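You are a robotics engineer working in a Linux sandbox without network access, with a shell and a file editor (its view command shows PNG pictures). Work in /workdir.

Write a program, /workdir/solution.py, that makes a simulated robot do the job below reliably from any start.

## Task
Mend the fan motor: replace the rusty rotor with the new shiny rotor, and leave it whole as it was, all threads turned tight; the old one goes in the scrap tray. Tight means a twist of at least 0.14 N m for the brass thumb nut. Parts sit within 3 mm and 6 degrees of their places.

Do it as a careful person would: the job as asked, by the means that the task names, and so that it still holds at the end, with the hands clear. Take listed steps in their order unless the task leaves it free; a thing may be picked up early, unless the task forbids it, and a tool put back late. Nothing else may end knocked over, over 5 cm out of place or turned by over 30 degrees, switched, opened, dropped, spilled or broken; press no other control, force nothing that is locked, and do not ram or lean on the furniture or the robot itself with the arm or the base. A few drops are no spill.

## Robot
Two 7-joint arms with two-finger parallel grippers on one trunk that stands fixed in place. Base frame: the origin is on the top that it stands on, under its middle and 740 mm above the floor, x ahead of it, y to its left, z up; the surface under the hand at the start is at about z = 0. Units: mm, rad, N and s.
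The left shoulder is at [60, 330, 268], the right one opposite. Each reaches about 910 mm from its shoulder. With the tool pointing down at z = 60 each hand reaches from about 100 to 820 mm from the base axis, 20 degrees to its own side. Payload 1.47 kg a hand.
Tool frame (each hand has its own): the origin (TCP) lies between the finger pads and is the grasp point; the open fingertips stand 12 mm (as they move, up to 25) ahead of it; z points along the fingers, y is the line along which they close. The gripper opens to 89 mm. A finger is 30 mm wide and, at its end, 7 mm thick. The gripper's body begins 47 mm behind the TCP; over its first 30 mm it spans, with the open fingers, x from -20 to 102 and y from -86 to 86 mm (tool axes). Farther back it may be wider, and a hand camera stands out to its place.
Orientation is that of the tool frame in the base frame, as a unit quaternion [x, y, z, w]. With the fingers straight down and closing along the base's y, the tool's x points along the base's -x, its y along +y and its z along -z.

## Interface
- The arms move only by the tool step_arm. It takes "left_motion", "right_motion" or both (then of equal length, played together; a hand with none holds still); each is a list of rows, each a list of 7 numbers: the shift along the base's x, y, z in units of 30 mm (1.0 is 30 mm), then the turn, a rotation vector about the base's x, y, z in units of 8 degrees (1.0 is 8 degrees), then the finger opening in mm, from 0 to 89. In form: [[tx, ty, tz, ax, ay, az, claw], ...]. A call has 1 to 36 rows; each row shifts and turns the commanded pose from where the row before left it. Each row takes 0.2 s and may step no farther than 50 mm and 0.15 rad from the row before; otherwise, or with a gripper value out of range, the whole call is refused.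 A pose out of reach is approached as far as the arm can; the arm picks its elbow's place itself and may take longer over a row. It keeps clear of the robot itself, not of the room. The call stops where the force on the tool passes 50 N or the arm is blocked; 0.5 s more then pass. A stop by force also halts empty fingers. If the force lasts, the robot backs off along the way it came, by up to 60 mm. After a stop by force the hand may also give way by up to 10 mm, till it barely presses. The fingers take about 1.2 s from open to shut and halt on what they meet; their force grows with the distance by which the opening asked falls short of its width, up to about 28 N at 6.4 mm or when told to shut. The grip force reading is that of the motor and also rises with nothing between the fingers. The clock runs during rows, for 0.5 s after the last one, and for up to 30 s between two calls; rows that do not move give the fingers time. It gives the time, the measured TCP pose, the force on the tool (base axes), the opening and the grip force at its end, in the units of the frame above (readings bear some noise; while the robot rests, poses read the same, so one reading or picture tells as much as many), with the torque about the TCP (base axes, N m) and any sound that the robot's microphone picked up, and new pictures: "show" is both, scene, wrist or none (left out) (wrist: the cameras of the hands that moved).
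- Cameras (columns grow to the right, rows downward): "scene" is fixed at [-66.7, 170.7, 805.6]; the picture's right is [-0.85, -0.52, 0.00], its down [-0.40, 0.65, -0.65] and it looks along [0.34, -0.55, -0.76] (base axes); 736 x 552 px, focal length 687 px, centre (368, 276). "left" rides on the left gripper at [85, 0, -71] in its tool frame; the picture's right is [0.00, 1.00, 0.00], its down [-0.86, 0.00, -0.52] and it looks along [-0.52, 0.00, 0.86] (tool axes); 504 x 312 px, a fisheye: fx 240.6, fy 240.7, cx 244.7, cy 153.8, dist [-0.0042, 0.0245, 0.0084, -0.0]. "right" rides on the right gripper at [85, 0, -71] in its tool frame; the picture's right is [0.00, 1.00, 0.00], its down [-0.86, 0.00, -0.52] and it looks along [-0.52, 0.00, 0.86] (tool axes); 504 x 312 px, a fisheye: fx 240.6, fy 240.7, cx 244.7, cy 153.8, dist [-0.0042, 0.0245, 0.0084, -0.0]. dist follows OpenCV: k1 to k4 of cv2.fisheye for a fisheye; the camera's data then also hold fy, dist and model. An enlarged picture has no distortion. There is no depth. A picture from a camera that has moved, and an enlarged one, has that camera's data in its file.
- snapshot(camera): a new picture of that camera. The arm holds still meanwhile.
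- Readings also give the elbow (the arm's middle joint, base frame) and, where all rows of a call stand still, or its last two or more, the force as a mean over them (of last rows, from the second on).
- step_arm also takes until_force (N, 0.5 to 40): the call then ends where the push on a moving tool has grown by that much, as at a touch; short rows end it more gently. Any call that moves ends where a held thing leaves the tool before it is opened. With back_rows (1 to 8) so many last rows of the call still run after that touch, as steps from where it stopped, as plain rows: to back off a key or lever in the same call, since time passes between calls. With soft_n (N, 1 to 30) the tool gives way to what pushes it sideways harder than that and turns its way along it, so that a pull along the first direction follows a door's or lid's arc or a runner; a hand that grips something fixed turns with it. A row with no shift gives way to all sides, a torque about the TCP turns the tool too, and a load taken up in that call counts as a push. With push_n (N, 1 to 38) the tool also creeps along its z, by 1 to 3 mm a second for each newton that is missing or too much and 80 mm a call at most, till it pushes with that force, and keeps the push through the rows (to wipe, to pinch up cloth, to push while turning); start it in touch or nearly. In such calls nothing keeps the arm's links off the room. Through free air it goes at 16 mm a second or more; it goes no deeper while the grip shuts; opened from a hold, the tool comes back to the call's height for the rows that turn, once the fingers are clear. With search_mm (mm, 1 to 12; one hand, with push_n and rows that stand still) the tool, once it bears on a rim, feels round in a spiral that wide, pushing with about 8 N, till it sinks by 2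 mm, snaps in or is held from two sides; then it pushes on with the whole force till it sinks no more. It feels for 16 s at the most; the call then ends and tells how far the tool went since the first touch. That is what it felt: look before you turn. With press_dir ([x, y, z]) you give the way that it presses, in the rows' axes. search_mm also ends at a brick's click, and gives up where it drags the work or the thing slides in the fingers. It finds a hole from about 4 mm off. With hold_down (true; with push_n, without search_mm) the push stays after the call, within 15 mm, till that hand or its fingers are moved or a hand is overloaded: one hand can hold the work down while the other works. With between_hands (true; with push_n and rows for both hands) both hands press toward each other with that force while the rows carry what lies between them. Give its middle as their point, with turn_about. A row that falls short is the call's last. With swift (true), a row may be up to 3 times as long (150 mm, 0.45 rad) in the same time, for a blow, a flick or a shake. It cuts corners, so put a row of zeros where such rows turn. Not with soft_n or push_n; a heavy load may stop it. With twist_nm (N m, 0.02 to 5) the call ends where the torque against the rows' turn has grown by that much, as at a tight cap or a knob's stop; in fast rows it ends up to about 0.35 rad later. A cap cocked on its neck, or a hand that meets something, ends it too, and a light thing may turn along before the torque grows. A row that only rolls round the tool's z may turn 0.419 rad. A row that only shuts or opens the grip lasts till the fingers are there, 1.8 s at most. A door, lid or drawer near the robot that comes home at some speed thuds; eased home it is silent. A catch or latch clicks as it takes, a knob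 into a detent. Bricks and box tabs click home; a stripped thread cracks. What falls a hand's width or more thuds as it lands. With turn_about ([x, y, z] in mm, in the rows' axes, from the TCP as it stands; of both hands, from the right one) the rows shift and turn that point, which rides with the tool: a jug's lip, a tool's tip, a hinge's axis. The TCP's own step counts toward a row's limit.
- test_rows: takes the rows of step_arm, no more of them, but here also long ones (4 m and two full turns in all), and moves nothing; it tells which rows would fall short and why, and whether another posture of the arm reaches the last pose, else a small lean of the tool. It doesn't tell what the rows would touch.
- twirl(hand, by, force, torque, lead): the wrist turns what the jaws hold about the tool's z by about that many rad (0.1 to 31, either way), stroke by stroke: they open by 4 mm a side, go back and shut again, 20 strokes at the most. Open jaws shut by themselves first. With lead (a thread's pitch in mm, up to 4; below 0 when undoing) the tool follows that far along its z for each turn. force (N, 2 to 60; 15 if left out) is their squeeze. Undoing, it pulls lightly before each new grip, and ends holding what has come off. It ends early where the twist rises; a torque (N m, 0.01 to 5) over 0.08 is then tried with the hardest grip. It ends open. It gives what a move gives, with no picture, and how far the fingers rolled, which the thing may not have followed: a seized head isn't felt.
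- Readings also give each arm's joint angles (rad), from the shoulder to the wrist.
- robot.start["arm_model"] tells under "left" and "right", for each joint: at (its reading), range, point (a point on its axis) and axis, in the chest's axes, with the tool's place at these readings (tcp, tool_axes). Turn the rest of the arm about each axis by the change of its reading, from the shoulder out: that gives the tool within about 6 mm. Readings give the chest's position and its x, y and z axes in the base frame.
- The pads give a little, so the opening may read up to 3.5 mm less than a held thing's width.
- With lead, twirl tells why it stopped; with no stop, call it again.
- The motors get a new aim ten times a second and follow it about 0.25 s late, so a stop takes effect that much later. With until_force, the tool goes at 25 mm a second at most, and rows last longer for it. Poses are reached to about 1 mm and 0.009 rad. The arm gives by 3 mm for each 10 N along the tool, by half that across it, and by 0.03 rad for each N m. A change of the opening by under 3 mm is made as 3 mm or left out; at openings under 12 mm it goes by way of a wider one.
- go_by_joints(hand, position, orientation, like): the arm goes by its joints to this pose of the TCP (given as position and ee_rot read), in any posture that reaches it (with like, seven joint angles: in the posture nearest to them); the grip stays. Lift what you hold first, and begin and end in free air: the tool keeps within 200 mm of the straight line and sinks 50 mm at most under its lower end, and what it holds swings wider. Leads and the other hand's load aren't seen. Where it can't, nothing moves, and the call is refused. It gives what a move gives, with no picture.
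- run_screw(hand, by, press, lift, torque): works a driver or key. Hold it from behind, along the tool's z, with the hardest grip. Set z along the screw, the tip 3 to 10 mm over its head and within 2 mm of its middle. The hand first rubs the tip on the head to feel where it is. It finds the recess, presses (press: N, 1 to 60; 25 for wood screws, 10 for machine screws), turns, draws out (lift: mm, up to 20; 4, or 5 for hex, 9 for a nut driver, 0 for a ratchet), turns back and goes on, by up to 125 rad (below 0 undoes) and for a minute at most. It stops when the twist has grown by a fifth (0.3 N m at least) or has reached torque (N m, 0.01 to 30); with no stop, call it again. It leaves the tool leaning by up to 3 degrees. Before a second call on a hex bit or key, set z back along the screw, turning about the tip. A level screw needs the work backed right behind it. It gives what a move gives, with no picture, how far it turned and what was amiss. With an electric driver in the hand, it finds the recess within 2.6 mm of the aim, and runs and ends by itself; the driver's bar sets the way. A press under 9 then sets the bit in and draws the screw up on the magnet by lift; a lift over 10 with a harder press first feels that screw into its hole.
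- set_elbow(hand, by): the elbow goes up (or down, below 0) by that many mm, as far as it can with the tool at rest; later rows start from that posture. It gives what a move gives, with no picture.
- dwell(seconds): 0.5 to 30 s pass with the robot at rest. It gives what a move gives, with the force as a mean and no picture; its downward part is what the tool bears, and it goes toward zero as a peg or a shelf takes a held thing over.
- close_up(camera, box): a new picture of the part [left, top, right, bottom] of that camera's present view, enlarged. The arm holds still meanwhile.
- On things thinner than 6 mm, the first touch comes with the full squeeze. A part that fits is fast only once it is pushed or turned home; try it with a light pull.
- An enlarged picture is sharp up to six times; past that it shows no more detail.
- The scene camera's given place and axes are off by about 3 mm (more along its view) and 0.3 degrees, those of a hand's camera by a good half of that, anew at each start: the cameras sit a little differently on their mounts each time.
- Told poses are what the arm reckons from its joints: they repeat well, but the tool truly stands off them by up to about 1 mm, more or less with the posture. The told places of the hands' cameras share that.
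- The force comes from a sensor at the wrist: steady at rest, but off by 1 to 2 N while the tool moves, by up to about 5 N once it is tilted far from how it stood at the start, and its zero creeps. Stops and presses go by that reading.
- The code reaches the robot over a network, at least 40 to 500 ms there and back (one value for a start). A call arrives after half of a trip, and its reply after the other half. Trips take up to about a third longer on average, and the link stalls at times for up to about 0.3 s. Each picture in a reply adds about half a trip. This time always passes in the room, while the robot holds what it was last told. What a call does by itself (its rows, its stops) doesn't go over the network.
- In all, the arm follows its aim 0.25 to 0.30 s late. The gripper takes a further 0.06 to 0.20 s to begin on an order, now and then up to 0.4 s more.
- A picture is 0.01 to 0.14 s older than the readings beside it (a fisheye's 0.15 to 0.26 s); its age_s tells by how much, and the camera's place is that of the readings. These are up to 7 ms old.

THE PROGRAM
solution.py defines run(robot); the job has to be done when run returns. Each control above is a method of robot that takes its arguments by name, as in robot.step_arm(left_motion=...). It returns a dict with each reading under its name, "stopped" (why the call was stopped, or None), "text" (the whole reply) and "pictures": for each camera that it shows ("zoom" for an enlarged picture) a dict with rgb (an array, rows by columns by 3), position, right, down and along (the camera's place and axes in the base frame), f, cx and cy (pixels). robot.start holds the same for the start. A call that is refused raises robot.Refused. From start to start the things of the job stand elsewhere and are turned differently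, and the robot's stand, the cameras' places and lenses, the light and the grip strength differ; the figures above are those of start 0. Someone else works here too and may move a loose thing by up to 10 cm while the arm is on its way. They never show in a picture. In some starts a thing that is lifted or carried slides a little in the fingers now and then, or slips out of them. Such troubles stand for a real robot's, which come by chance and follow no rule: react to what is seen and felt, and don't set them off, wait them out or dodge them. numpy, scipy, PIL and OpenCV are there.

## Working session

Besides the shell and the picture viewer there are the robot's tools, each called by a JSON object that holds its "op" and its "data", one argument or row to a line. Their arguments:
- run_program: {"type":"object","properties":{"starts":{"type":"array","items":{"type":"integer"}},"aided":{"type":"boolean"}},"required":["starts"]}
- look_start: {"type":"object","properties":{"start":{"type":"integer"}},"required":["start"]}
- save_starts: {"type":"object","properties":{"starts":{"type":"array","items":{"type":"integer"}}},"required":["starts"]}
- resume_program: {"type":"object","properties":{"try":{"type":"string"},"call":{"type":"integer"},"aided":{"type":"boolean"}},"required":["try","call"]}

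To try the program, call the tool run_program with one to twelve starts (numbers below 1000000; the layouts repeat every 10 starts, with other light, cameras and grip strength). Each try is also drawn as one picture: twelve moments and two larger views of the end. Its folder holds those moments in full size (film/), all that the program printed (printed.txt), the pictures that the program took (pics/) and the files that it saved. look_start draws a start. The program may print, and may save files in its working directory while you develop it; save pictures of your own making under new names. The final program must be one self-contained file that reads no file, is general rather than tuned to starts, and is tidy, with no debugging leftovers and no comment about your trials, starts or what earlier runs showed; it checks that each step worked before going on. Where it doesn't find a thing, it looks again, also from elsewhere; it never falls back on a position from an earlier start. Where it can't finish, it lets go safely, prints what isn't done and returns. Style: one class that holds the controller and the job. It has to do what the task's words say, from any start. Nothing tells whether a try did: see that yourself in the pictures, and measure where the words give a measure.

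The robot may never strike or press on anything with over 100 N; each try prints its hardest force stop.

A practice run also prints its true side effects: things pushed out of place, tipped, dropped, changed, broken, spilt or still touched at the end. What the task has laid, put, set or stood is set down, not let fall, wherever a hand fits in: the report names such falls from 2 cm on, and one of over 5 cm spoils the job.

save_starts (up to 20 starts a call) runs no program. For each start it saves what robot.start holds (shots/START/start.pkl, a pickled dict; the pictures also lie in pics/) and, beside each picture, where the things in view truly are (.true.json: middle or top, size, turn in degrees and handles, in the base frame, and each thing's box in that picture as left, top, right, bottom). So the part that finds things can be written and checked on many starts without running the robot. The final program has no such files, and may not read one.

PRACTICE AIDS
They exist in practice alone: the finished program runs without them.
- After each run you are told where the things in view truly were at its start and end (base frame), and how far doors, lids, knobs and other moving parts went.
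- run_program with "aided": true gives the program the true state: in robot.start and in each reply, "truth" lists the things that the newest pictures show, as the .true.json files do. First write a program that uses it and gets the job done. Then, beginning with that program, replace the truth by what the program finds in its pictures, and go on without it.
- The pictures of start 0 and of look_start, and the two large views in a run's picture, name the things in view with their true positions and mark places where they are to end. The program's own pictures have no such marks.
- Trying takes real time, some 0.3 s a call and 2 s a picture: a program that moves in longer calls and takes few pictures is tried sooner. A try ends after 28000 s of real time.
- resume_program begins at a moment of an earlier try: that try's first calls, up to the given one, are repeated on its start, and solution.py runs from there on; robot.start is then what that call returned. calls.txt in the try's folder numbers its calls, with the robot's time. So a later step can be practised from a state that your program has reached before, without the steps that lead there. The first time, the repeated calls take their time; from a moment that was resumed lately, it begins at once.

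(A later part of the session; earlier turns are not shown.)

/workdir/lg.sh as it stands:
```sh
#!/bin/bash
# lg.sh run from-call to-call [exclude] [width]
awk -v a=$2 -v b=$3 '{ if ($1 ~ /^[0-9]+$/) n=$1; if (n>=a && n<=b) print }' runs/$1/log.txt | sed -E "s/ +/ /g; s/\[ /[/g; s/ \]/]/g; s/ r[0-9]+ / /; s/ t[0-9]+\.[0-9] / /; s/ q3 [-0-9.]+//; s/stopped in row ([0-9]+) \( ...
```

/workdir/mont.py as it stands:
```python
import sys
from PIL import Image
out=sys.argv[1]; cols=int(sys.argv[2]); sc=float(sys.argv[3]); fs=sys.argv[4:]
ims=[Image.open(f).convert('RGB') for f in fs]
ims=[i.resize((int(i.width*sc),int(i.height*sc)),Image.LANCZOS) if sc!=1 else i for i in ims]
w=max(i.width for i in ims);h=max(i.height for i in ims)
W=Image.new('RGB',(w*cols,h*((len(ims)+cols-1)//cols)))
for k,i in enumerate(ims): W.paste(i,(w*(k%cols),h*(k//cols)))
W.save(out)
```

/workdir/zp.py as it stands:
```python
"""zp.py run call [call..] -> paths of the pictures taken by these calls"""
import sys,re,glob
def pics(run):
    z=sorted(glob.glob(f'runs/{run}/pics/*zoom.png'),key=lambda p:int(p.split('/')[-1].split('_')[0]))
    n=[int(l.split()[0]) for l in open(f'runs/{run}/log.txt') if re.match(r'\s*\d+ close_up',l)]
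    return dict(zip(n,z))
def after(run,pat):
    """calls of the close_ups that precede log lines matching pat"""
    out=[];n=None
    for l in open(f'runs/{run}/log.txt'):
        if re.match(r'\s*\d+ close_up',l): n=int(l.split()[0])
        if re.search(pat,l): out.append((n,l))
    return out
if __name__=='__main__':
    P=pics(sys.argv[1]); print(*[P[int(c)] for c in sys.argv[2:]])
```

```bash
cd /workdir && sed -n 950,1400p src/main.py
```

```text
        if not self.held:
            self.pick_up(part)
        self.put_aside(part)

    def sight_in_hand(self):
        """Measures how the held part is turned; gives how far it seems to have slid between the fingers."""
        part, (here, facing) = self.held, self.pose()
        part.place = gripped = here + facing @ self.hold[0]
        part.rot = yawed(yaw_of(facing @ self.hold[1]))
        self.sight(part, 6)
        self.hold = self.hold[0], facing.T @ part.rot
        return apart(part.place, gripped)

    def allow_for_slide(self):
        """Measures how far down between the fingers the held rotor now hangs."""
        here, facing = self.pose()
        foot = here + facing @ self.hold[0]
        view = self.look(foot + ROTOR_CORE * UP, 90)
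        place, _, score = best_of(search(view, ROTOR, foot - slide * UP, 2.4, 0.8) for slide in range(0, 36, 2))
        if score > 0.45:
            self.hold[0][2] += max(foot[2] - place[2] - 4, 0)

    def square_cover(self, clear):
        """Turns the held cover so that its ears are over the studs, at this height of the hand or above it."""
        self.sight_in_hand()
        error, depth = wrap(yaw_of(self.seat_of(self.cover)[1] @ self.cover.rot.T), 60), clear - self.aim[0][2]
        if abs(error) > (3 if depth > 10 else 1):
            self.lift(max(depth, 0))
            self.play(self.roll_rows(error))

    def insert(self, part, seat, depths):
        """Lowers the held part toward a seat and lets go if it bears within depths over it; tells whether it did."""
        if part.shape is NUT and self.sight_in_hand() > 2:
            return False
        if part is self.new_rotor:
            self.allow_for_slide()
        heading = yaw_of(self.seat_of(part)[1] @ self.hold[1].T) if part is self.cover else self.outward(seat)
        facing = pointing_down(heading)
        tcp, short = seat - facing @ self.hold[0], np.inf
        self.roll_to(heading)
        self.reach(at_height(tcp, self.TRAVEL_HEIGHT - 5), facing)
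        self.reach(tcp + (part.entry + 15) * UP)
        for width in (3, 3, 0) if part.shape is NUT else (3, 4, 6, 0):
            if part is self.cover:
                self.square_cover(tcp[2] + 18)
            self.feel_down(tcp[2] + depths[0] - 3, 4)
            short, before = self.pose()[0][2] - tcp[2], short
            if depths[0] < short < depths[1] and apart(self.pose()[0], tcp) < (4.5 if part.shape is NUT else 9):
                self.release()
                self.move(at_height(self.aim[0], self.LOOK_HEIGHT), pace=20)
                return True
            if short < depths[1] or not width:
                break
            if short > before - 1:
                self.lift(2)
                self.move(at_height(tcp, self.aim[0][2]), facing, until_force=6)
            self.play([self.row()] * 2, push_n=4, search_mm=width)
            self.move(self.aim[0] + 0.5 * UP)
        self.lift(part.entry + 15 - short)
        return False

    def is_seated(self, part):
        """Checks a part that is in the motor: the rotor by its height, the cover by its ears."""
        if part is self.new_rotor:
            raised = self.feel_shaft()
            return raised is not None and abs(raised) < 3
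        if part is self.cover:
            place, rot = part.place, part.rot = self.seat_of(part)
            return self.sight(part, 4) and apart(part.place, place) < 2.5 and abs(yaw_of(part.rot @ rot.T)) < 4
        return True

    def put_on(self, part):
        """Sets a part into its seat; a nut only onto the start of its thread."""
        for _ in range(5):
            if part.in_motor:
                self.take_off(part)
            self.pick_up(part)
            for _ in range(2):
                self.visit_motor()
                part.in_motor = self.insert(part, self.seat_of(part)[0], (2.5, 6.2) if part.shape is NUT else (-2, 8))
                if part.in_motor:
                    break
            else:
                self.put_aside(part)
            if part.in_motor and self.is_seated(part):
                return
        raise RuntimeError(f'the {part.name} does not go on')

    # ---- parts that have fallen

    def recover(self):
        """Frees the fingers after a slip, and notes where to look for the part first."""
        part, self.held, (here, facing) = self.held, None, self.pose()
        self.play([self.claw_row(part.opening), self.row()])
        self.straighten()
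        part.place, part.rot = at_height(here, self.floor_at(here)), yawed(yaw_of(facing @ self.hold[1]))
        part.in_motor, part.tilt, part.stray = apart(here, self.seat_of(part)[0]) < 40, 0, part.shape is NUT

    def straighten(self):
        """Takes the hand up, and out of any lean."""
        self.rise(self.TRAVEL_HEIGHT)
        self.move(self.aim[0], pointing_down(yaw_of(self.aim[1])))

    def hover(self, tcp, facing, opening):
        """Brings the hand from above to a little over a grip."""
        self.claw = 0 if self.held else opening
        self.travel(tcp)
        self.roll_to(yaw_of(facing))
        self.reach(self.aim[0], facing)
        self.move(tcp + 45 * UP, until_force=8)

    def stray_grip(self, part, ways=None, within=180):
        """A grip across a stray part within this angle of the hand's turn, or None.

        A way is a lean, a place along the part and a twist.
        """
        twists = (0, 180) if part.tilt % 180 else self.TWISTS
        depth, grips = min(part.radius - 2, 12), []
        for lean, along, twist in ways or product((0, -25), (0, 50) if part in self.rotors else (0,), twists):
            facing, x = pointing_down(yaw_of(part.rot) + twist, lean), 4 if lean else -7
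            ahead = self.FINGERS + (depth + (15 - x) * facing[2, 0]) / facing[2, 2]
            if angle_between(facing, self.aim[1]) <= within:
                grips.append((part.place + part.radius * UP + along * part.rot[:, 0] - facing @ (x, 0, ahead), facing,
                              part.opening if along else max(part.opening, 2.7 * part.radius)))
        return self.first_feasible(part, grips, (6, 0, -8, -22))

    def rescue(self, part):
        """Brings a stray nut or spacer a step nearer to standing upright in the open."""
        for _ in range(3):
            if not (grip := self.stray_grip(part)):
                break
            self.hover(*grip)
            if not self.sight_stray(part, 8):
                break
            if not part.tilt and part.place[2] in (0, REST_TOP) and self.upright_grip(part, part.place, (-3,)):
                part.stray = False
                break
            if (grip := self.stray_grip(part, within=23)) and self.close_on(part, grip):
                top_rises = part is self.spacer or part.tilt == 180 or grip[1][:, 0] @ part.rot[:, 0] > 0
                self.lay_down(part, min(lean_of(grip[1]) + part.tilt * top_rises, 66))
                break
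            self.straighten()
        self.straighten()

    def rescue_rotor(self, rotor):
        """Lays a stray rotor down level; from there the shiny one is taken by its shaft and stood on its foot."""
        level = rotor is self.new_rotor and rotor.spot is not None and apart(rotor.place, rotor.spot) < 20
        raising = level and self.stray_grip(rotor, [(-25, 50, 0)])
        if not (grip := raising or self.stray_grip(rotor)):
            return
        self.hover(*grip)
        if self.close_on(rotor, grip) and raising:
            rotor.tilt, rotor.spot = 0, None
            self.lay_down(rotor, 65, rotor.radius - ROTOR_CORE)
            rotor.stray = False
        elif self.held:
            self.lay_down(rotor, lean_of(grip[1]), rotor.height / 2 - ROTOR_CORE)
            rotor.spot = rotor.place
        self.straighten()

    def lay_down(self, part, lean, along=0):
        """Lets the held part down with the hand leaned: the rusty rotor in the tray, any other on a free spot.

        The point that lies this far along the part from its thickest disc comes over the spot.
        """
        thickest = self.hold[0] + part.radius * self.hold[1][:, 2]
        point, opening = thickest + along * self.hold[1][:, 0], int(self.reading('opening')) + 15
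        self.lift(25)
        self.straighten()
        if part is self.old_rotor:
            self.visit_tray()
            plans = [(at_height(self.tray[0], TRAY_FLOOR), pointing_down(yaw_of(self.tray[1]) + flip, lean))
                     for flip in (0, 180)]
        else:
            plans = [(spot, pointing_down(self.outward(spot) + side * twist, lean))
                     for spot, twist, side in product(self.free_spots(part)[::5], (90, 110, 70, 130, 50), (1, -1))]
        grips = [(spot + part.radius * UP - facing @ point, facing, opening) for spot, facing in plans]
        if not (grip := self.first_feasible(part, grips, (10, 0, -15))):
            raise RuntimeError(f'there is no room to lay the {part.name} down')
        self.hover(*grip)
        self.feel_down(grip[0][2] - 6, 2.5)
        self.release()
        place = grip[0] + grip[1] @ thickest
        part.place = at_height(place, self.floor_at(place))

    # ---- the nuts

    def stroke_range(self, nut):
        """How far the hand can roll to either side at the nut."""
        tcp, middle = nut.place + nut.grip * UP, self.outward(nut.place)
        for half in (140, 120, 100, 80, 60):
            if self.in_reach(*((tcp, pointing_down(middle + twist)) for twist in (0, -half, 0, half))):
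                return half
        raise RuntimeError(f'the hand cannot turn at the {nut.name}')

    def grip_on_stud(self, nut, height, way):
        """Grips a nut that sits this high over its seat, ready to turn it that way; gives the stroke, or 0."""
        nut.place = on_stud = self.seat_of(nut)[0] + height * UP
        self.claw = nut.opening
        self.reach(at_height(on_stud, self.LOOK_HEIGHT), pointing_down(self.outward(on_stud)), pace=25)
        half = self.stroke_range(nut)
        if not self.sight(nut, 4):
            return 0
        if nut.handled and apart(nut.place, on_stud) > 1.5:
            nut.place = on_stud
        self.remember_seat(nut)
        self.roll_to(self.outward(nut.place) - way * half)
        self.tare()
        return 2 * way * half * self.close_on(nut)

    def stroke(self, nut, degrees, **guards):
        """Turns the nut, leading it along its thread; tells whether the turn was stopped."""
        lead = self.PITCH * degrees / 360 + np.sign(degrees) * self.PRELOAD
        self.held = nut
        return self.play([self.claw_row(0), self.row(lead * UP), *self.roll_rows(degrees), self.row()], **guards)

    def regrip(self, nut, twist):
        """Lets go of the nut, gives way to the side that it pushed to, and rolls to this twist of the wrist."""
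        side_force = at_height(self.load(), 0)
        if np.linalg.norm(side_force) > 4:
            nut.place = nut.place + 0.2 * side_force
        self.held, shift = None, nut.place + nut.grip * UP - self.aim[0]
        self.play([self.claw_row(nut.opening - 2), self.row(shift), *self.roll_rows(twist - self.twist())])
        self.tare()

    def unscrew(self, nut):
        """Turns a nut till it no longer holds the hand down, and lifts it off, if it is on its stud."""
        for _ in range(3):
            self.visit_motor()
            degrees = self.grip_on_stud(nut, 3 * nut.handled, 1)
            if degrees:
                break
        else:
            return
        for _ in range(int(11 * 360 / degrees)):
            self.stroke(nut, degrees)
            nut.place = nut.place + self.PITCH * degrees / 360 * UP
            if self.load()[2] > -1.6 and not self.move(self.aim[0] + 14 * UP, pace=3, until_force=5):
                return
            self.regrip(nut, -degrees / 2)
        raise RuntimeError(f'the {nut.name} does not come off')

    def run_down(self, nut):
        """Turns a nut down from the start of its thread; tells whether it went all the way and is tight."""
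        degrees, turns = self.grip_on_stud(nut, nut.place[2] - NUT_SEAT, -1), 0
        for _ in range(int(13 * 360 / -degrees) if degrees else 0):
            stopped = self.stroke(nut, degrees, twist_nm=0.12)
            gain = (-degrees / 2 - self.twist()) / 360
            turns += gain
            nut.place[2] = max(nut.place[2] - self.PITCH * gain, NUT_SEAT + 1)
            if stopped and turns > 4 and self.tighten(nut):
                return True
            self.regrip(nut, -degrees / 2)
        return False

    def tighten(self, nut):
        """Turns a seated nut on in small steps; tells whether it took well over the twist asked for."""
        self.regrip(nut, 45)
        self.play([self.claw_row(0), self.row()])
        twists = [0]
        while len(twists) < 20 and sorted(twists)[-2:][0] < 1.6 * self.TIGHT:
            self.play(self.roll_rows(-4), twist_nm=0.35)
            twists.append(self.load()[5])
        self.play([self.claw_row(nut.opening), self.row()])
        return sorted(twists)[-2] > 1.3 * self.TIGHT

    def screw_on(self, nut):
        for _ in range(3):
            self.put_on(nut)
            tight = self.run_down(nut)
            self.move(at_height(self.aim[0], self.LOOK_HEIGHT), pace=20)
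            if tight:
                return
        raise RuntimeError(f'the {nut.name} does not get tight')

    # ---- the rusty rotor

    def stand_in_tray(self, rotor):
        """Sets the foot of the held rotor down at one end of the tray, a little aslant; gives the way that it leans."""
        place, rot = self.tray
        plans = [(sign * rot[:, 0], yaw_of(rot) + flip) for sign in (1, -1) for flip in (0, 180)]
        for way, heading in sorted(plans, key=lambda plan: abs(wrap(plan[1] - self.outward(place)))):
            facing = turn(np.cross(UP, way) * np.radians(10)) @ pointing_down(heading)
            start, end = place - 60 * way + TRAY_FLOOR * UP - rotor.grip * facing[:, 2], place + 55 * way + 45 * UP
            path = [at_height(start, 200), start, end, at_height(end, 200)]
            if self.in_reach((self.aim[0], pointing_down(heading)), *((point, facing) for point in path)):
                self.roll_to(heading)
                self.reach(path[0], facing, pace=20)
                self.reach(start + 45 * UP, pace=25)
                if not self.feel_down(start[2] - 20, 1.5) or self.aim[0][2] > start[2] + 36:
                    raise RuntimeError('the floor of the tray is not where it should be')
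                return way
        raise RuntimeError('the tray is out of reach')

    def lean_over(self, way):
        """Leads the top of the standing rotor down an arc, so that it pivots in the pads till it lies on its core."""
        length, lean = self.aim[0][2] - TRAY_FLOOR - 7, np.radians(np.arange(4, 81, 4))
        sin, cos = np.sin(lean), np.cos(lean)
        path = (np.outer(length * sin - np.interp(lean, (1, 1.4), (0, 12)), way)
                + np.outer(np.maximum(length * cos + 4 * sin, (length - 21) * cos + 22 * sin), UP))
        path += self.aim[0] - path[0]
        for _ in range(6):
            ahead = path[np.argmin(np.linalg.norm(path - self.aim[0], axis=1)) + 1:]
            if not self.play([self.row(shift) for shift in np.diff([self.aim[0], *ahead], axis=0)], until_force=12):
                return
            path += 3 * way + UP

    def shows_in_tray(self, rotor):
        """Tells whether the rusty rotor is to be seen in the tray."""
        self.visit_tray()
        for twist in (0, 60, -60):
            self.roll_to(self.outward(self.tray[0]) + twist)
            place, _, score = search(self.look(self.tray[0], 220), LYING_ROTOR, self.tray[0], 80, 2, range(0, 180, 10))
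            if score > 0.35 and outside(self.tray, TRAY_HALF, place) < 0:
                rotor.place, rotor.tilt = place, 90
                return True
        return False

    def scrap(self, rotor):
        """Lays the rotor in the tray, from the motor or from wherever it has fallen."""
        rotor.seat = self.new_rotor.seat = at_height(self.cover.seat[0], ROTOR_SEAT), np.eye(3)
        self.take_out(rotor)
        for _ in range(6):
            if not self.held:
                if not self.locate(rotor):
                    break
                if rotor.spot is not None and outside(self.tray, TRAY_HALF, rotor.place) < 0:
                    return
                self.try_to_take(rotor)
            if self.held:
                self.visit_tray()
                self.lean_over(self.stand_in_tray(rotor))
                self.release()
                self.move(at_height(self.aim[0], 200), pace=25)
                rotor.spot = rotor.place = at_height(self.tray[0], TRAY_FLOOR)
            if rotor.spot is not None and self.shows_in_tray(rotor):
                return
        if not self.shows_in_tray(rotor):
            raise RuntimeError(f'the {rotor.name} does not get into the tray')

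    # ---- the whole job

    def persist(self, step, part):
        """Runs a step, and takes it up again whenever the part slips out of the fingers."""
        for _ in range(8):
            try:
                return step(part)
            except InterruptedError as slip:
                print(slip)
                self.recover()
        raise RuntimeError(f'the {part.name} keeps slipping out of the fingers')

    def let_go(self):
        """Sets down what the hand still holds, where it is if it can go nowhere else, and takes the hand away."""
        with suppress(*self.troubles):
            if self.held and not self.held.stray:
                self.put_aside(self.held)
        with suppress(*self.troubles):
            if self.held:
                self.feel_down(self.FINGERS + 2, 3)
                self.release()
        self.held = None
        self.play([self.claw_row(max(self.claw, self.cover.opening)), self.row()])
        self.rise(self.TRAVEL_HEIGHT)

    def run(self):
        steps = [('take off', self.take_off, part) for part in (*self.nuts, self.cover, self.spacer)]
        steps += [('scrap', self.scrap, self.old_rotor)]
        steps += [('fit', self.put_on, part) for part in (self.new_rotor, self.spacer, self.cover)]
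        steps += [('screw on', self.screw_on, nut) for nut in reversed(self.nuts)]
        try:
            self.survey()
            self.calibrate()
            self.study_rest()
            self.plan_spots()
            while steps:
                self.persist(*steps[0][1:])
                del steps[0]
        except self.troubles as trouble:
            print(f'Stopped: {trouble}. Not done:', ', '.join(f'{verb} the {part.name}' for verb, _, part in steps))
        self.let_go()


def run(robot):
    FanMotorJob(robot).run()
```

```bash
cd /workdir && ./lg.sh 036_start110 104 130 '' 220; cat runs/036_start110/printed.txt | tail -20; python zp.py 036_start110 116 122 125 126 127
```

```text
 105 close_up [146, 51, 340, 245]
 -> search arr100 [206.88 -288.06 90.] 4 => ([206.88 -288.86 90.] yaw88.1 0.68)
 -> fit arr100 [206.88 -288.86 90.] yaw88.1 => ([207.32 -288.37 90.] yaw88.1 [0.25 0.09 -2.72 -0. 0. -0.] 0.68)
 -> sight => True
== close_on cover
 106 step1 [208.3 -287.7 197.3] yaw16.2/tilt0.5 F [-0.2 -0.4 -0.3] T [0.05 -0.03 -0.01] op 39.9 0.1 
 107 step2 [208. -288.6 145.6] yaw16.2/tilt0.5 F [-0.1 -0.1 -0.1] T [0. 0. 0.] op 39.9 0.0 uf4 
 108 step2 [208. -288.6 145.7] yaw16.2/tilt0.5 F [0.2 -0.3 0.] T [0.03 0.02 -0.01] op 23.1 27.9 
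 T cover (207,-289,111,-92,0)
 -> close_on => True
 109 step2 [207.5 -288.8 206.5] yaw16.2/tilt0.5 F [0. -0.2 -1.1] T [0. 0. -0.01] op 23.1 27.6 uf9 
 T cover (207,-289,172,-92,0)
== put_aside cover
== visit_rest
 110 step3 [208.6 -288.7 280.3] yaw16.2/tilt0.6 F [0.4 -0.3 -0.9] T [0.02 0.05 -0.01] op 23.1 27.5 
 T cover (208,-289,246,-92,0)
 111 go_b [232.5 -71.3 286.7] yaw56.5/tilt1.1 F [0.4 0.5 -0.4] T [-0.1 0.04 0.] op 0.0 22.4 heard: thud, thud | stopped (right hand): the held thing left the tool; the commanded pose is now the measured one
 T shiny rotor (274,-85,75,-88,1)
 T cover (215,-100,32,-43,177)
 T motor parts rest (216,-33,15,-88,0)
== recover
 112 step2 [233.2 -72.3 288.] yaw56.2/tilt0.9 F [-0.1 -0.3 0.] T [0.03 -0.02 0.] op 39.9 0.0 
 T shiny rotor (273,-86,75,-88,0)
 T cover (214,-99,31,-43,180)
 113 step1 [233. -72.1 288.1] yaw56.2/tilt0.1 F [-0.1 -0.3 0.] T [0.03 -0.01 -0.01] op 39.9 0.1 
== take_off cover
== take_out cover
== pick_up cover
== locate cover
 114 go_b [232.3 -71.1 279.5] yaw56.2/tilt0.2 F [-0.1 -0.3 -0.3] T [0.02 -0.01 -0.01] op 39.9 0.0 
== sight cover 12
 116 close_up [186, 29, 302, 145]
 -> search arr100 [232.5 -71.3 10.] 12 => ([221.3 -74.5 10.] yaw173.4 0.24)
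 -> fit arr100 [221.3 -74.5 10.] yaw173.4 => ([221.63 -75.09 10.] yaw173.0 [0.25 0.09 -2.72 -0. 0. -0.] 0.15)
 -> sight => False
== visit_rest
 117 go_b [216.6 -32.3 280.1] yaw62.3/tilt0.1 F [-0.3 0.1 -0.2] T [-0.03 -0.05 -0.01] op 39.9 0.1 
 119 close_up [144, 0, 344, 200]
 -> fit arr36 [216.19 -32.67 0.] yaw2.2 => ([216.68 -31.92 0.] yaw2.4 [0.25 0.09 -2.72 -0. 0. -0.] 0.81)
 120 go_b [232.9 -70.7 279.8] yaw56.4/tilt0.2 F [-0.1 -0.4 -0.2] T [0.04 -0.02 0.] op 39.9 0.1 
== sight cover 12
 122 close_up [186, 30, 302, 145]
 -> search arr100 [233.15 -70.49 10.] 12 => ([221.15 -74.49 10.] yaw173.4 0.24)
 -> fit arr100 [221.15 -74.49 10.] yaw173.4 => ([221.46 -75.06 10.] yaw172.9 [0.25 0.09 -2.72 -0. 0. -0.] 0.16)
 -> sight => False
 123 go_b [233. -70.3 279.9] yaw56.5/tilt0.1 F [-0.1 -0.1 -0.3] T [0. -0.02 -0.01] op 39.9 0.1 
 125 close_up [122, 0, 366, 244]
 -> search arr100 [233.15 -70.49 5.] 130 => ([239.15 -92.99 5.] yaw98.4 0.36)
 126 go_b [207.3 -288.2 279.3] yaw15.7/tilt0.2 F [-0.3 0. -0.2] T [-0.02 -0.04 0.01] op 39.9 0.0 
 128 close_up [124, 0, 364, 240]
 T nylon spacer (207,-288,103,-92,0)
 -> search arr100 [206.88 -288.06 0.] 130 => ([184.38 -277.56 0.] yaw-153.6 0.38)
 129 go_b [216.3 -31.2 279.6] yaw62.3/tilt0.3 F [0.2 -0.3 -0.6] T [0.02 0.03 0.] op 39.9 0.1 
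the cover slipped out of the fingers
Stopped: the cover is not to be seen. Not done: take off the cover, take off the spacer, scrap the rusty rotor, fit the shiny rotor, fit the spacer, fit the cover, screw on the second nut, screw on the first nut
calls 156 t 315.0 real 785Traceback (most recent call last):
  File "/workdir/zp.py", line 15, in <module>
    P=pics(sys.argv[1]); print(*[P[int(c)] for c in sys.argv[2:]])
                                 ~^^^^^^^^
KeyError: 126
```

```bash
cd /workdir && python mont.py tmp/m.png 3 1 $(python zp.py 036_start110 116 119 125)
```

```text
(no output)
```

View /workdir/tmp/m.png

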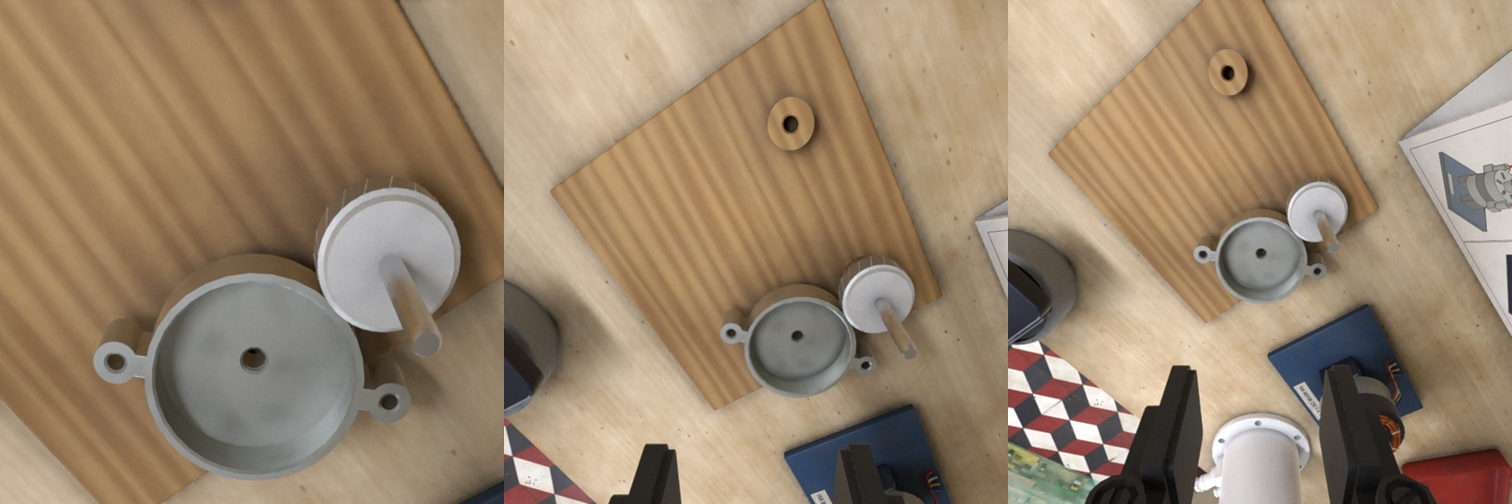

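```bash
cd /workdir; ./ev.sh 036_start104; grep -n "== scrap\|== lean_over\|== put_on shiny" runs/036_start104/log.txt; awk '/== scrap/,/== put_on shiny/' runs/036_start104/log.txt | cut -c1-200 | tail -42
```

```text
036_start104 1:short | 62:HOLD first nut [2.1, -2.8, 0.3] t0 | 154:REFUSED | 167:REFUSED | 214:HOLD spacer [2.1, -2.4, -0.1] t0 | 340:spiral | 359:HOLD first nut [-1.6, 0.1, -2.8] t0
309:== scrap rusty rotor
345:== lean_over [0.05 1.   0.  ]
364:== put_on shiny rotor
   153 step2 t334.3 r818 [218.6  94.9 216.5] yaw-56.1/tilt0.3 F [-0.1  0.  -3. ] T [ 0.   -0.01 -0.02] op 7.6 27.6 q3 0.04 {'until_force': 9} 
        T rusty rotor (220,93,164,-83,0)
== visit_tray
   154 step2 t335.6 r822 [218.2  94.8 279.9] yaw-56.1/tilt0.3 F [ 0.2  0.  -2.9] T [ 0.    0.02 -0.02] op 7.6 28.0 q3 0.03  
        T rusty rotor (219,93,227,-83,0)
      REFUSED go_by_joints it found no way there; nothing moved
   155 step8 t338.5 r829 [ 194.2 -144.7  280. ] yaw-74.2/tilt0.3 F [ 0.1  0.1 -2.7] T [-0.02  0.01 -0.01] op 7.6 27.7 q3 0.25  
        T rusty rotor (195,-147,227,-101,0)
        T rusty rotor (195,-146,227,-101,0)
   157 close_up [158, 0, 330, 173]
      -> fit arr28 [ 194.64 -144.25    0.  ] yaw88.2/tilt0.0 => ([ 187.2 -143.9    0. ] yaw87.3/tilt0.0 [ 1.54 -0.16  0.91  0.    0.    0.  ] 0.50)
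== stand_in_tray rusty rotor
   158 test every row is in reach
   159 step1 t341.5 r837 [ 194.5 -143.8  280. ] yaw-92.4/tilt0.3 F [ 0.4  0.  -2.8] T [-0.01  0.06 -0.01] op 7.6 27.8 q3 0.26  
        T rusty rotor (195,-146,227,-120,0)
   160 step5 t343.3 r841 [ 185.2 -183.8  200.3] yaw-92.3/tilt10.1 F [ 0.4  0.4 -2.4] T [-0.03  0.04 -0.02] op 7.6 27.7 q3 0.28  
        T rusty rotor (185,-194,148,-120,10)
   161 step2 t344.5 r844 [ 184.4 -183.5  162.4] yaw-92.3/tilt10.1 F [ 0.2  0.  -2.4] T [ 0.05  0.01 -0.02] op 7.6 28.5 q3 0.28  
        T rusty rotor (185,-194,110,-120,10)
   162 step17 t348.0 r853 [ 185.3 -183.7  118.7] yaw-92.3/tilt10.1 F [ 0.5 -0.2 -2. ] T [ 0.08  0.01 -0.02] op 7.6 27.9 q3 0.23 {'until_force': 1.5} stopped in row 14 (left hand): the force on the too
        T rusty rotor (186,-194,66,-119,9)
      -> stand_in_tray => [0.05 1.   0.  ]
== lean_over [0.05 1.   0.  ]
   163 step19 t354.1 r867 [189.4 -97.1  54.9] yaw-92.5/tilt10.3 F [ 0.5 -1.   0.9] T [-0.12 -0.01  0.02] op 7.6 27.7 q3 0.24 {'until_force': 12} stopped in row 19 (left hand): the force on the tool ch
        T rusty rotor (189,-133,30,-169,83)
   164 step1 t355.2 r870 [189.3 -96.9  54.9] yaw-92.6/tilt10.4 F [-1.4 -0.8 10.6] T [-0.08  0.02  0.02] op 7.6 27.9 q3 0.24 {'until_force': 12} 
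== release
   165 step2 t357.3 r875 [189.3 -96.6  54.9] yaw-92.6/tilt10.2 F [0.3 0.  0.4] T [ 0.01  0.04 -0.01] op 25.2 0.1 q3 0.24  
        T rusty rotor (187,-132,30,-173,83)
   166 step7 t360.3 r879 [189.  -94.  199.6] yaw-92.5/tilt10.0 F [ 0.2 -0.5  0.4] T [ 0.07  0.03 -0.01] op 25.2 0.0 q3 0.26  
== shows_in_tray rusty rotor
== visit_tray
   167 step3 t361.7 r881 [189.2 -93.8 279. ] yaw-92.5/tilt10.0 F [ 0.2  0.  -0.3] T [-0.01  0.03 -0.01] op 25.2 0.1 q3 0.25  
      REFUSED go_by_joints it found no way there; nothing moved
   168 step1 t363.2 r883 [188.9 -93.4 279.5] yaw-72.9/tilt9.8 F [0.3 0.1 0.3] T [-0.02  0.05 -0.02] op 25.2 0.0 q3 0.32  
   169 step2 t365.2 r885 [ 185.6 -143.1  280.3] yaw-75.0/tilt0.2 F [0.7 0.  0.1] T [ 0.    0.1  -0.01] op 25.2 0.0 q3 0.38  
   171 close_up [156, 0, 329, 173]
      -> fit arr28 [ 187.2 -143.9    0. ] yaw87.3/tilt0.0 => ([ 187.07 -143.89    0.  ] yaw87.3/tilt0.0 [ 1.54 -0.16  0.91  0.    0.    0.  ] 0.50)
   172 close_up [169, 6, 316, 152]
      -> search arr22 [ 187.07 -143.89    0.  ] 80 => ([ 185.07 -153.89    0.  ] yaw80.0/tilt0.0 0.60)
      -> shows_in_tray => True
== put_on shiny rotor
```

```bash
cd /workdir && cat mk.sh && sed -n 1,200p src/dev.py | head -120; cat ev.sh
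```

```text
#!/bin/bash
cd /workdir
if [ "$1" = final ]; then cp src/main.py solution.py; else cat src/main.py src/dev.py > solution.py; fi
python -m py_compile solution.py && wc -l solution.py


# ======================= development wrapper (never in the final file) =======================
import functools, traceback, time as _time, pickle as _pickle
np.set_printoptions(precision=2, suppress=True, linewidth=250)
_LOG = open('log.txt', 'w', buffering=1)
def _w(*a): print(*a, file=_LOG)
def _f(x):
    if isinstance(x, SimpleNamespace): return getattr(x, 'name', 'view')
    if isinstance(x, np.ndarray):
        if x.shape == (3, 3): return 'yaw%.1f/tilt%.1f' % (yaw_of(x), np.degrees(np.arccos(min(1, abs(x[2, 2])))))
        return str(x) if x.size < 8 else 'arr%d' % len(x)
    if isinstance(x, (tuple, list)): return '(' + ' '.join(_f(v) for v in x) + ')' if len(x) < 8 else 'list%d' % len(x)
    if isinstance(x, (float, np.floating)): return '%.2f' % x
    return str(x)[:40]
class _Proxy:
    def __init__(s, robot):
        s.r = robot; s.start = robot.start; s.Refused = robot.Refused; s.n = 0; s.truth = {}; s.job = None; s.t0 = _time.time()
        s.note_truth(robot.start)
    def note_truth(s, r):
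        seen = {}
        for t in r.get('truth') or []:
            if 'centre' in t and t['name'] not in ('blue work t-shirt',):
                seen.setdefault(t['name'], []).append((*[int(v) for v in t['centre']], int(t.get('yaw', 0)), t.get('tilt')))
        for k, v in seen.items():
            if not set(v) <= set(s.truth.get(k, [])):
                _w('        T', k, ' '.join(str(x).replace(' ', '') for x in v)); s.truth[k] = v
    def __getattr__(s, name):
        def call(**kw):
            try: r = getattr(s.r, name)(**kw)
            except s.Refused as e:
                _w('      REFUSED', name, str(e)[:300]); raise
            s.n += 1; h = s.job.hand
            extra = {k: v for k, v in kw.items() if k in ('until_force', 'twist_nm', 'push_n', 'search_mm', 'box', 'by')}
            rows = kw.get(h + '_motion')
            if name == 'test_rows': _w('   %3d test' % s.n, r['text'][:160].replace('\n', ' '))
            elif name == 'dwell': pass
            elif name in ('snapshot', 'close_up'): _w('   %3d' % s.n, name, kw.get('box', ''))
            else:
                R = Rotation.from_quat(r[h + '_ee_rot']).as_matrix()
                txt = [l for l in r['text'].split('\n') if not l.startswith(('left_', 'right_', 'chest', 't:', 'stops so far', 'truth')) and l.strip() and 'joints allow' not in l]
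                _w('   %3d %s%s t%.1f r%.0f' % (s.n, name[:4], len(rows) if rows else '', r['t'], _time.time() - s.t0), np.array(r[h + '_position']), _f(R), 'F', np.array(r[h + '_contact_force']), 'T', np.array(r[h + '_ft_torque']), 'op', r[h + '_opening'], r[h + '_grip_force'], 'q3 %.2f' % r[h + '_joint angles'][2], extra or '', ' | '.join(txt)[:330])
            s.note_truth(r)
            return r
        return call
def _trace(fn, name, skip=0, enter=False):
    @functools.wraps(fn)
    def g(*a, **k):
        if enter: _w('==', name, *[_f(x) for x in a[skip:]])
        out = fn(*a, **k)
        if out is not None: _w('      ->', name, *([] if enter else [_f(x) for x in a[skip:][:3]]), '=>', _f(out))
        return out
    return g
_search0 = search; _search1 = _trace(search, 'search', 1)
import sys as _sys
def search(*a, **k): return (_search0 if _sys._getframe(1).f_code.co_name == '<genexpr>' else _search1)(*a, **k)
_best0 = best_of
def best_of(ms):
    ms = list(ms); b = _best0(ms)
    _w('      -> best', _f(b), {t: round(max(m[2] for m in ms if m[3] == t), 2) for t in {m[3] for m in ms}} if len(b) > 3 else '')
    return b
fit = _trace(fit, 'fit', 1)
for _n in ('sight_stray rescue stray_grip lay_down rescue_rotor stand_in_socket shows_in_tray try_to_take take_out hover feel_shaft sight_in_hand square_cover is_seated stand_in_tray lean_over let_go visit_tray locate fetch insert put_on run_down take_off cover_is_on plan_spots grip_on_stud allow_for_slide make_room upright_grip survey calibrate study_rest choose_spot sight close_on release take_from_motor pick_up put_aside check_in_hand lower_into put_in_motor stroke_range unscrew screw_on tighten scrap visit_motor visit_rest recover'.split()):
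    if hasattr(FanMotorJob, _n): setattr(FanMotorJob, _n, _trace(getattr(FanMotorJob, _n), _n, 1, True))
_note = FanMotorJob.note
def _note2(self, reply, aim=None):
    try: _note(self, reply, aim)
    finally:
        if aim is not None: _E.write('%d %s\n' % (self.robot.n, ' '.join('%.2f' % v for v in (*(self.pose()[0] - aim[0]), *np.degrees(rotvec_of(self.pose()[1] @ aim[1].T))))))
        if self.held is not None and self.hold is not None:
            here, facing = self.pose(); p = here + facing @ self.hold[0]
            key = {'nut': 'brass thumb nut', 'cover': 'motor end cover', 'spacer': 'nylon spacer'}.get(self.held.name.split()[-1], self.held.name)
            ts = [t for t in reply.get('truth') or [] if t['name'] == key and 'centre' in t]
            if ts:
                t = min(ts, key=lambda t: np.linalg.norm(np.array(t['centre']) - p))
                _H.write('%d %s %s tilt %s\n' % (self.robot.n, self.held.name, np.round(facing.T @ (np.array(t['centre']) - p) + [0, 0, self.held.height / 2], 1), t.get('tilt')))
FanMotorJob.note = _note2
_E = open('err.txt', 'w', buffering=1); _H = open('hold.txt', 'w', buffering=1)
import copy as _copy
_STATES = {}; _RESUME = None
def _keep(name):
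    fn = getattr(FanMotorJob, name)
    def g(self, *a, **k):
        _STATES.setdefault((self.robot.n, name, a[0].name if a else ''), _pickle.dumps({k_: v for k_, v in vars(self).items() if k_ not in ('robot', 'reply', 'troubles')}))
        return fn(self, *a, **k)
    setattr(FanMotorJob, name, g)
for _n in 'take_off put_aside scrap put_on pick_up insert run_down recover'.split(): _keep(_n)
def _slim(start):
    return {k: ({c: {**p, 'rgb': np.zeros(p['rgb'].shape, np.uint8)} for c, p in v.items()} if k == 'pictures' else v) for k, v in start.items() if k != 'truth'}
def run(robot):
    p = _Proxy(robot); p.job = FanMotorJob(p)
    if _RESUME:
        import base64, zlib
        _, p.n, state, p.start = min(_pickle.loads(zlib.decompress(base64.b64decode(_RESUME))), key=lambda e: abs(e[0] - robot.start['t']))
        vars(p.job).update(_pickle.loads(state)); p.job.troubles = RuntimeError, InterruptedError, p.Refused
        fresh = FanMotorJob(p)
        for a, b in zip(p.job.parts, fresh.parts):
            for k, v in vars(b).items():
                if k not in ('place', 'rot', 'seat', 'spot', 'in_motor', 'handled', 'tilt', 'stray') or not hasattr(a, k): setattr(a, k, v)
    try: p.job.run()
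    except Exception:
        _w(traceback.format_exc()); print(traceback.format_exc().strip().split('\n')[-1])
    print('calls', p.n, 't', p.job.reply['t'], 'real', round(_time.time() - p.t0))
    _pickle.dump((_STATES, _slim(p.start)), open('states.pkl', 'wb'))
#!/bin/bash
# ev.sh rundir : compact list of notable events
python - "$1" <<'P'
import sys,re
n=0; out=[]
for l in open(f'runs/{sys.argv[1]}/log.txt'):
    w=l.split()
    if not w: continue
    if w[0].isdigit(): n=int(w[0])
    if w[0]=='==' and w[1] in('sight','insert','close_on','recover','tighten','grip_on_stud'): cur={w[1]:' '.join(w[2:5])[:18]}; last={**globals().get('last',{}),**cur}
    if w[0]=='==' and w[1]=='recover': out.append(f'{n}:SLIP {last["recover"]}')
    if w[0]=='->' and w[-1]=='False': out.append(f'{n}:{w[1]}-({last.get(w[1],"").split("(")[0].strip()})')
    if 'search_mm' in l: out.append(f'{n}:spiral')
    if 'REFUSED' in l: out.append(f'{n}:REFUSED')
    if 'heard' in l: out.append(f'{n}:'+re.search(r'heard: \w+',l).group(0))
    if 'out of reach' in l and ' test ' not in l: out.append(f'{n}:short')
prev=None
for l in open(f'runs/{sys.argv[1]}/hold.txt'):
    m=re.match(r'(\d+) (.*) \[(.*)\] tilt (\w+)',l); v=[float(x) for x in m[3].split()]
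    big=(abs(v[0])>2.2 or abs(v[1])>2.2 or abs(v[2])>2.5 or int(m[4])>3) and max(map(abs,v))<30 and 'rusty' not in m[2]
    if big and prev!=m[2]: out.append(f'{m[1]}:HOLD {m[2]} {v} t{m[4]}')
    prev=m[2] if big else None
print(sys.argv[1],' | '.join(sorted(out,key=lambda s:int(s.split(':')[0]))))
P
```

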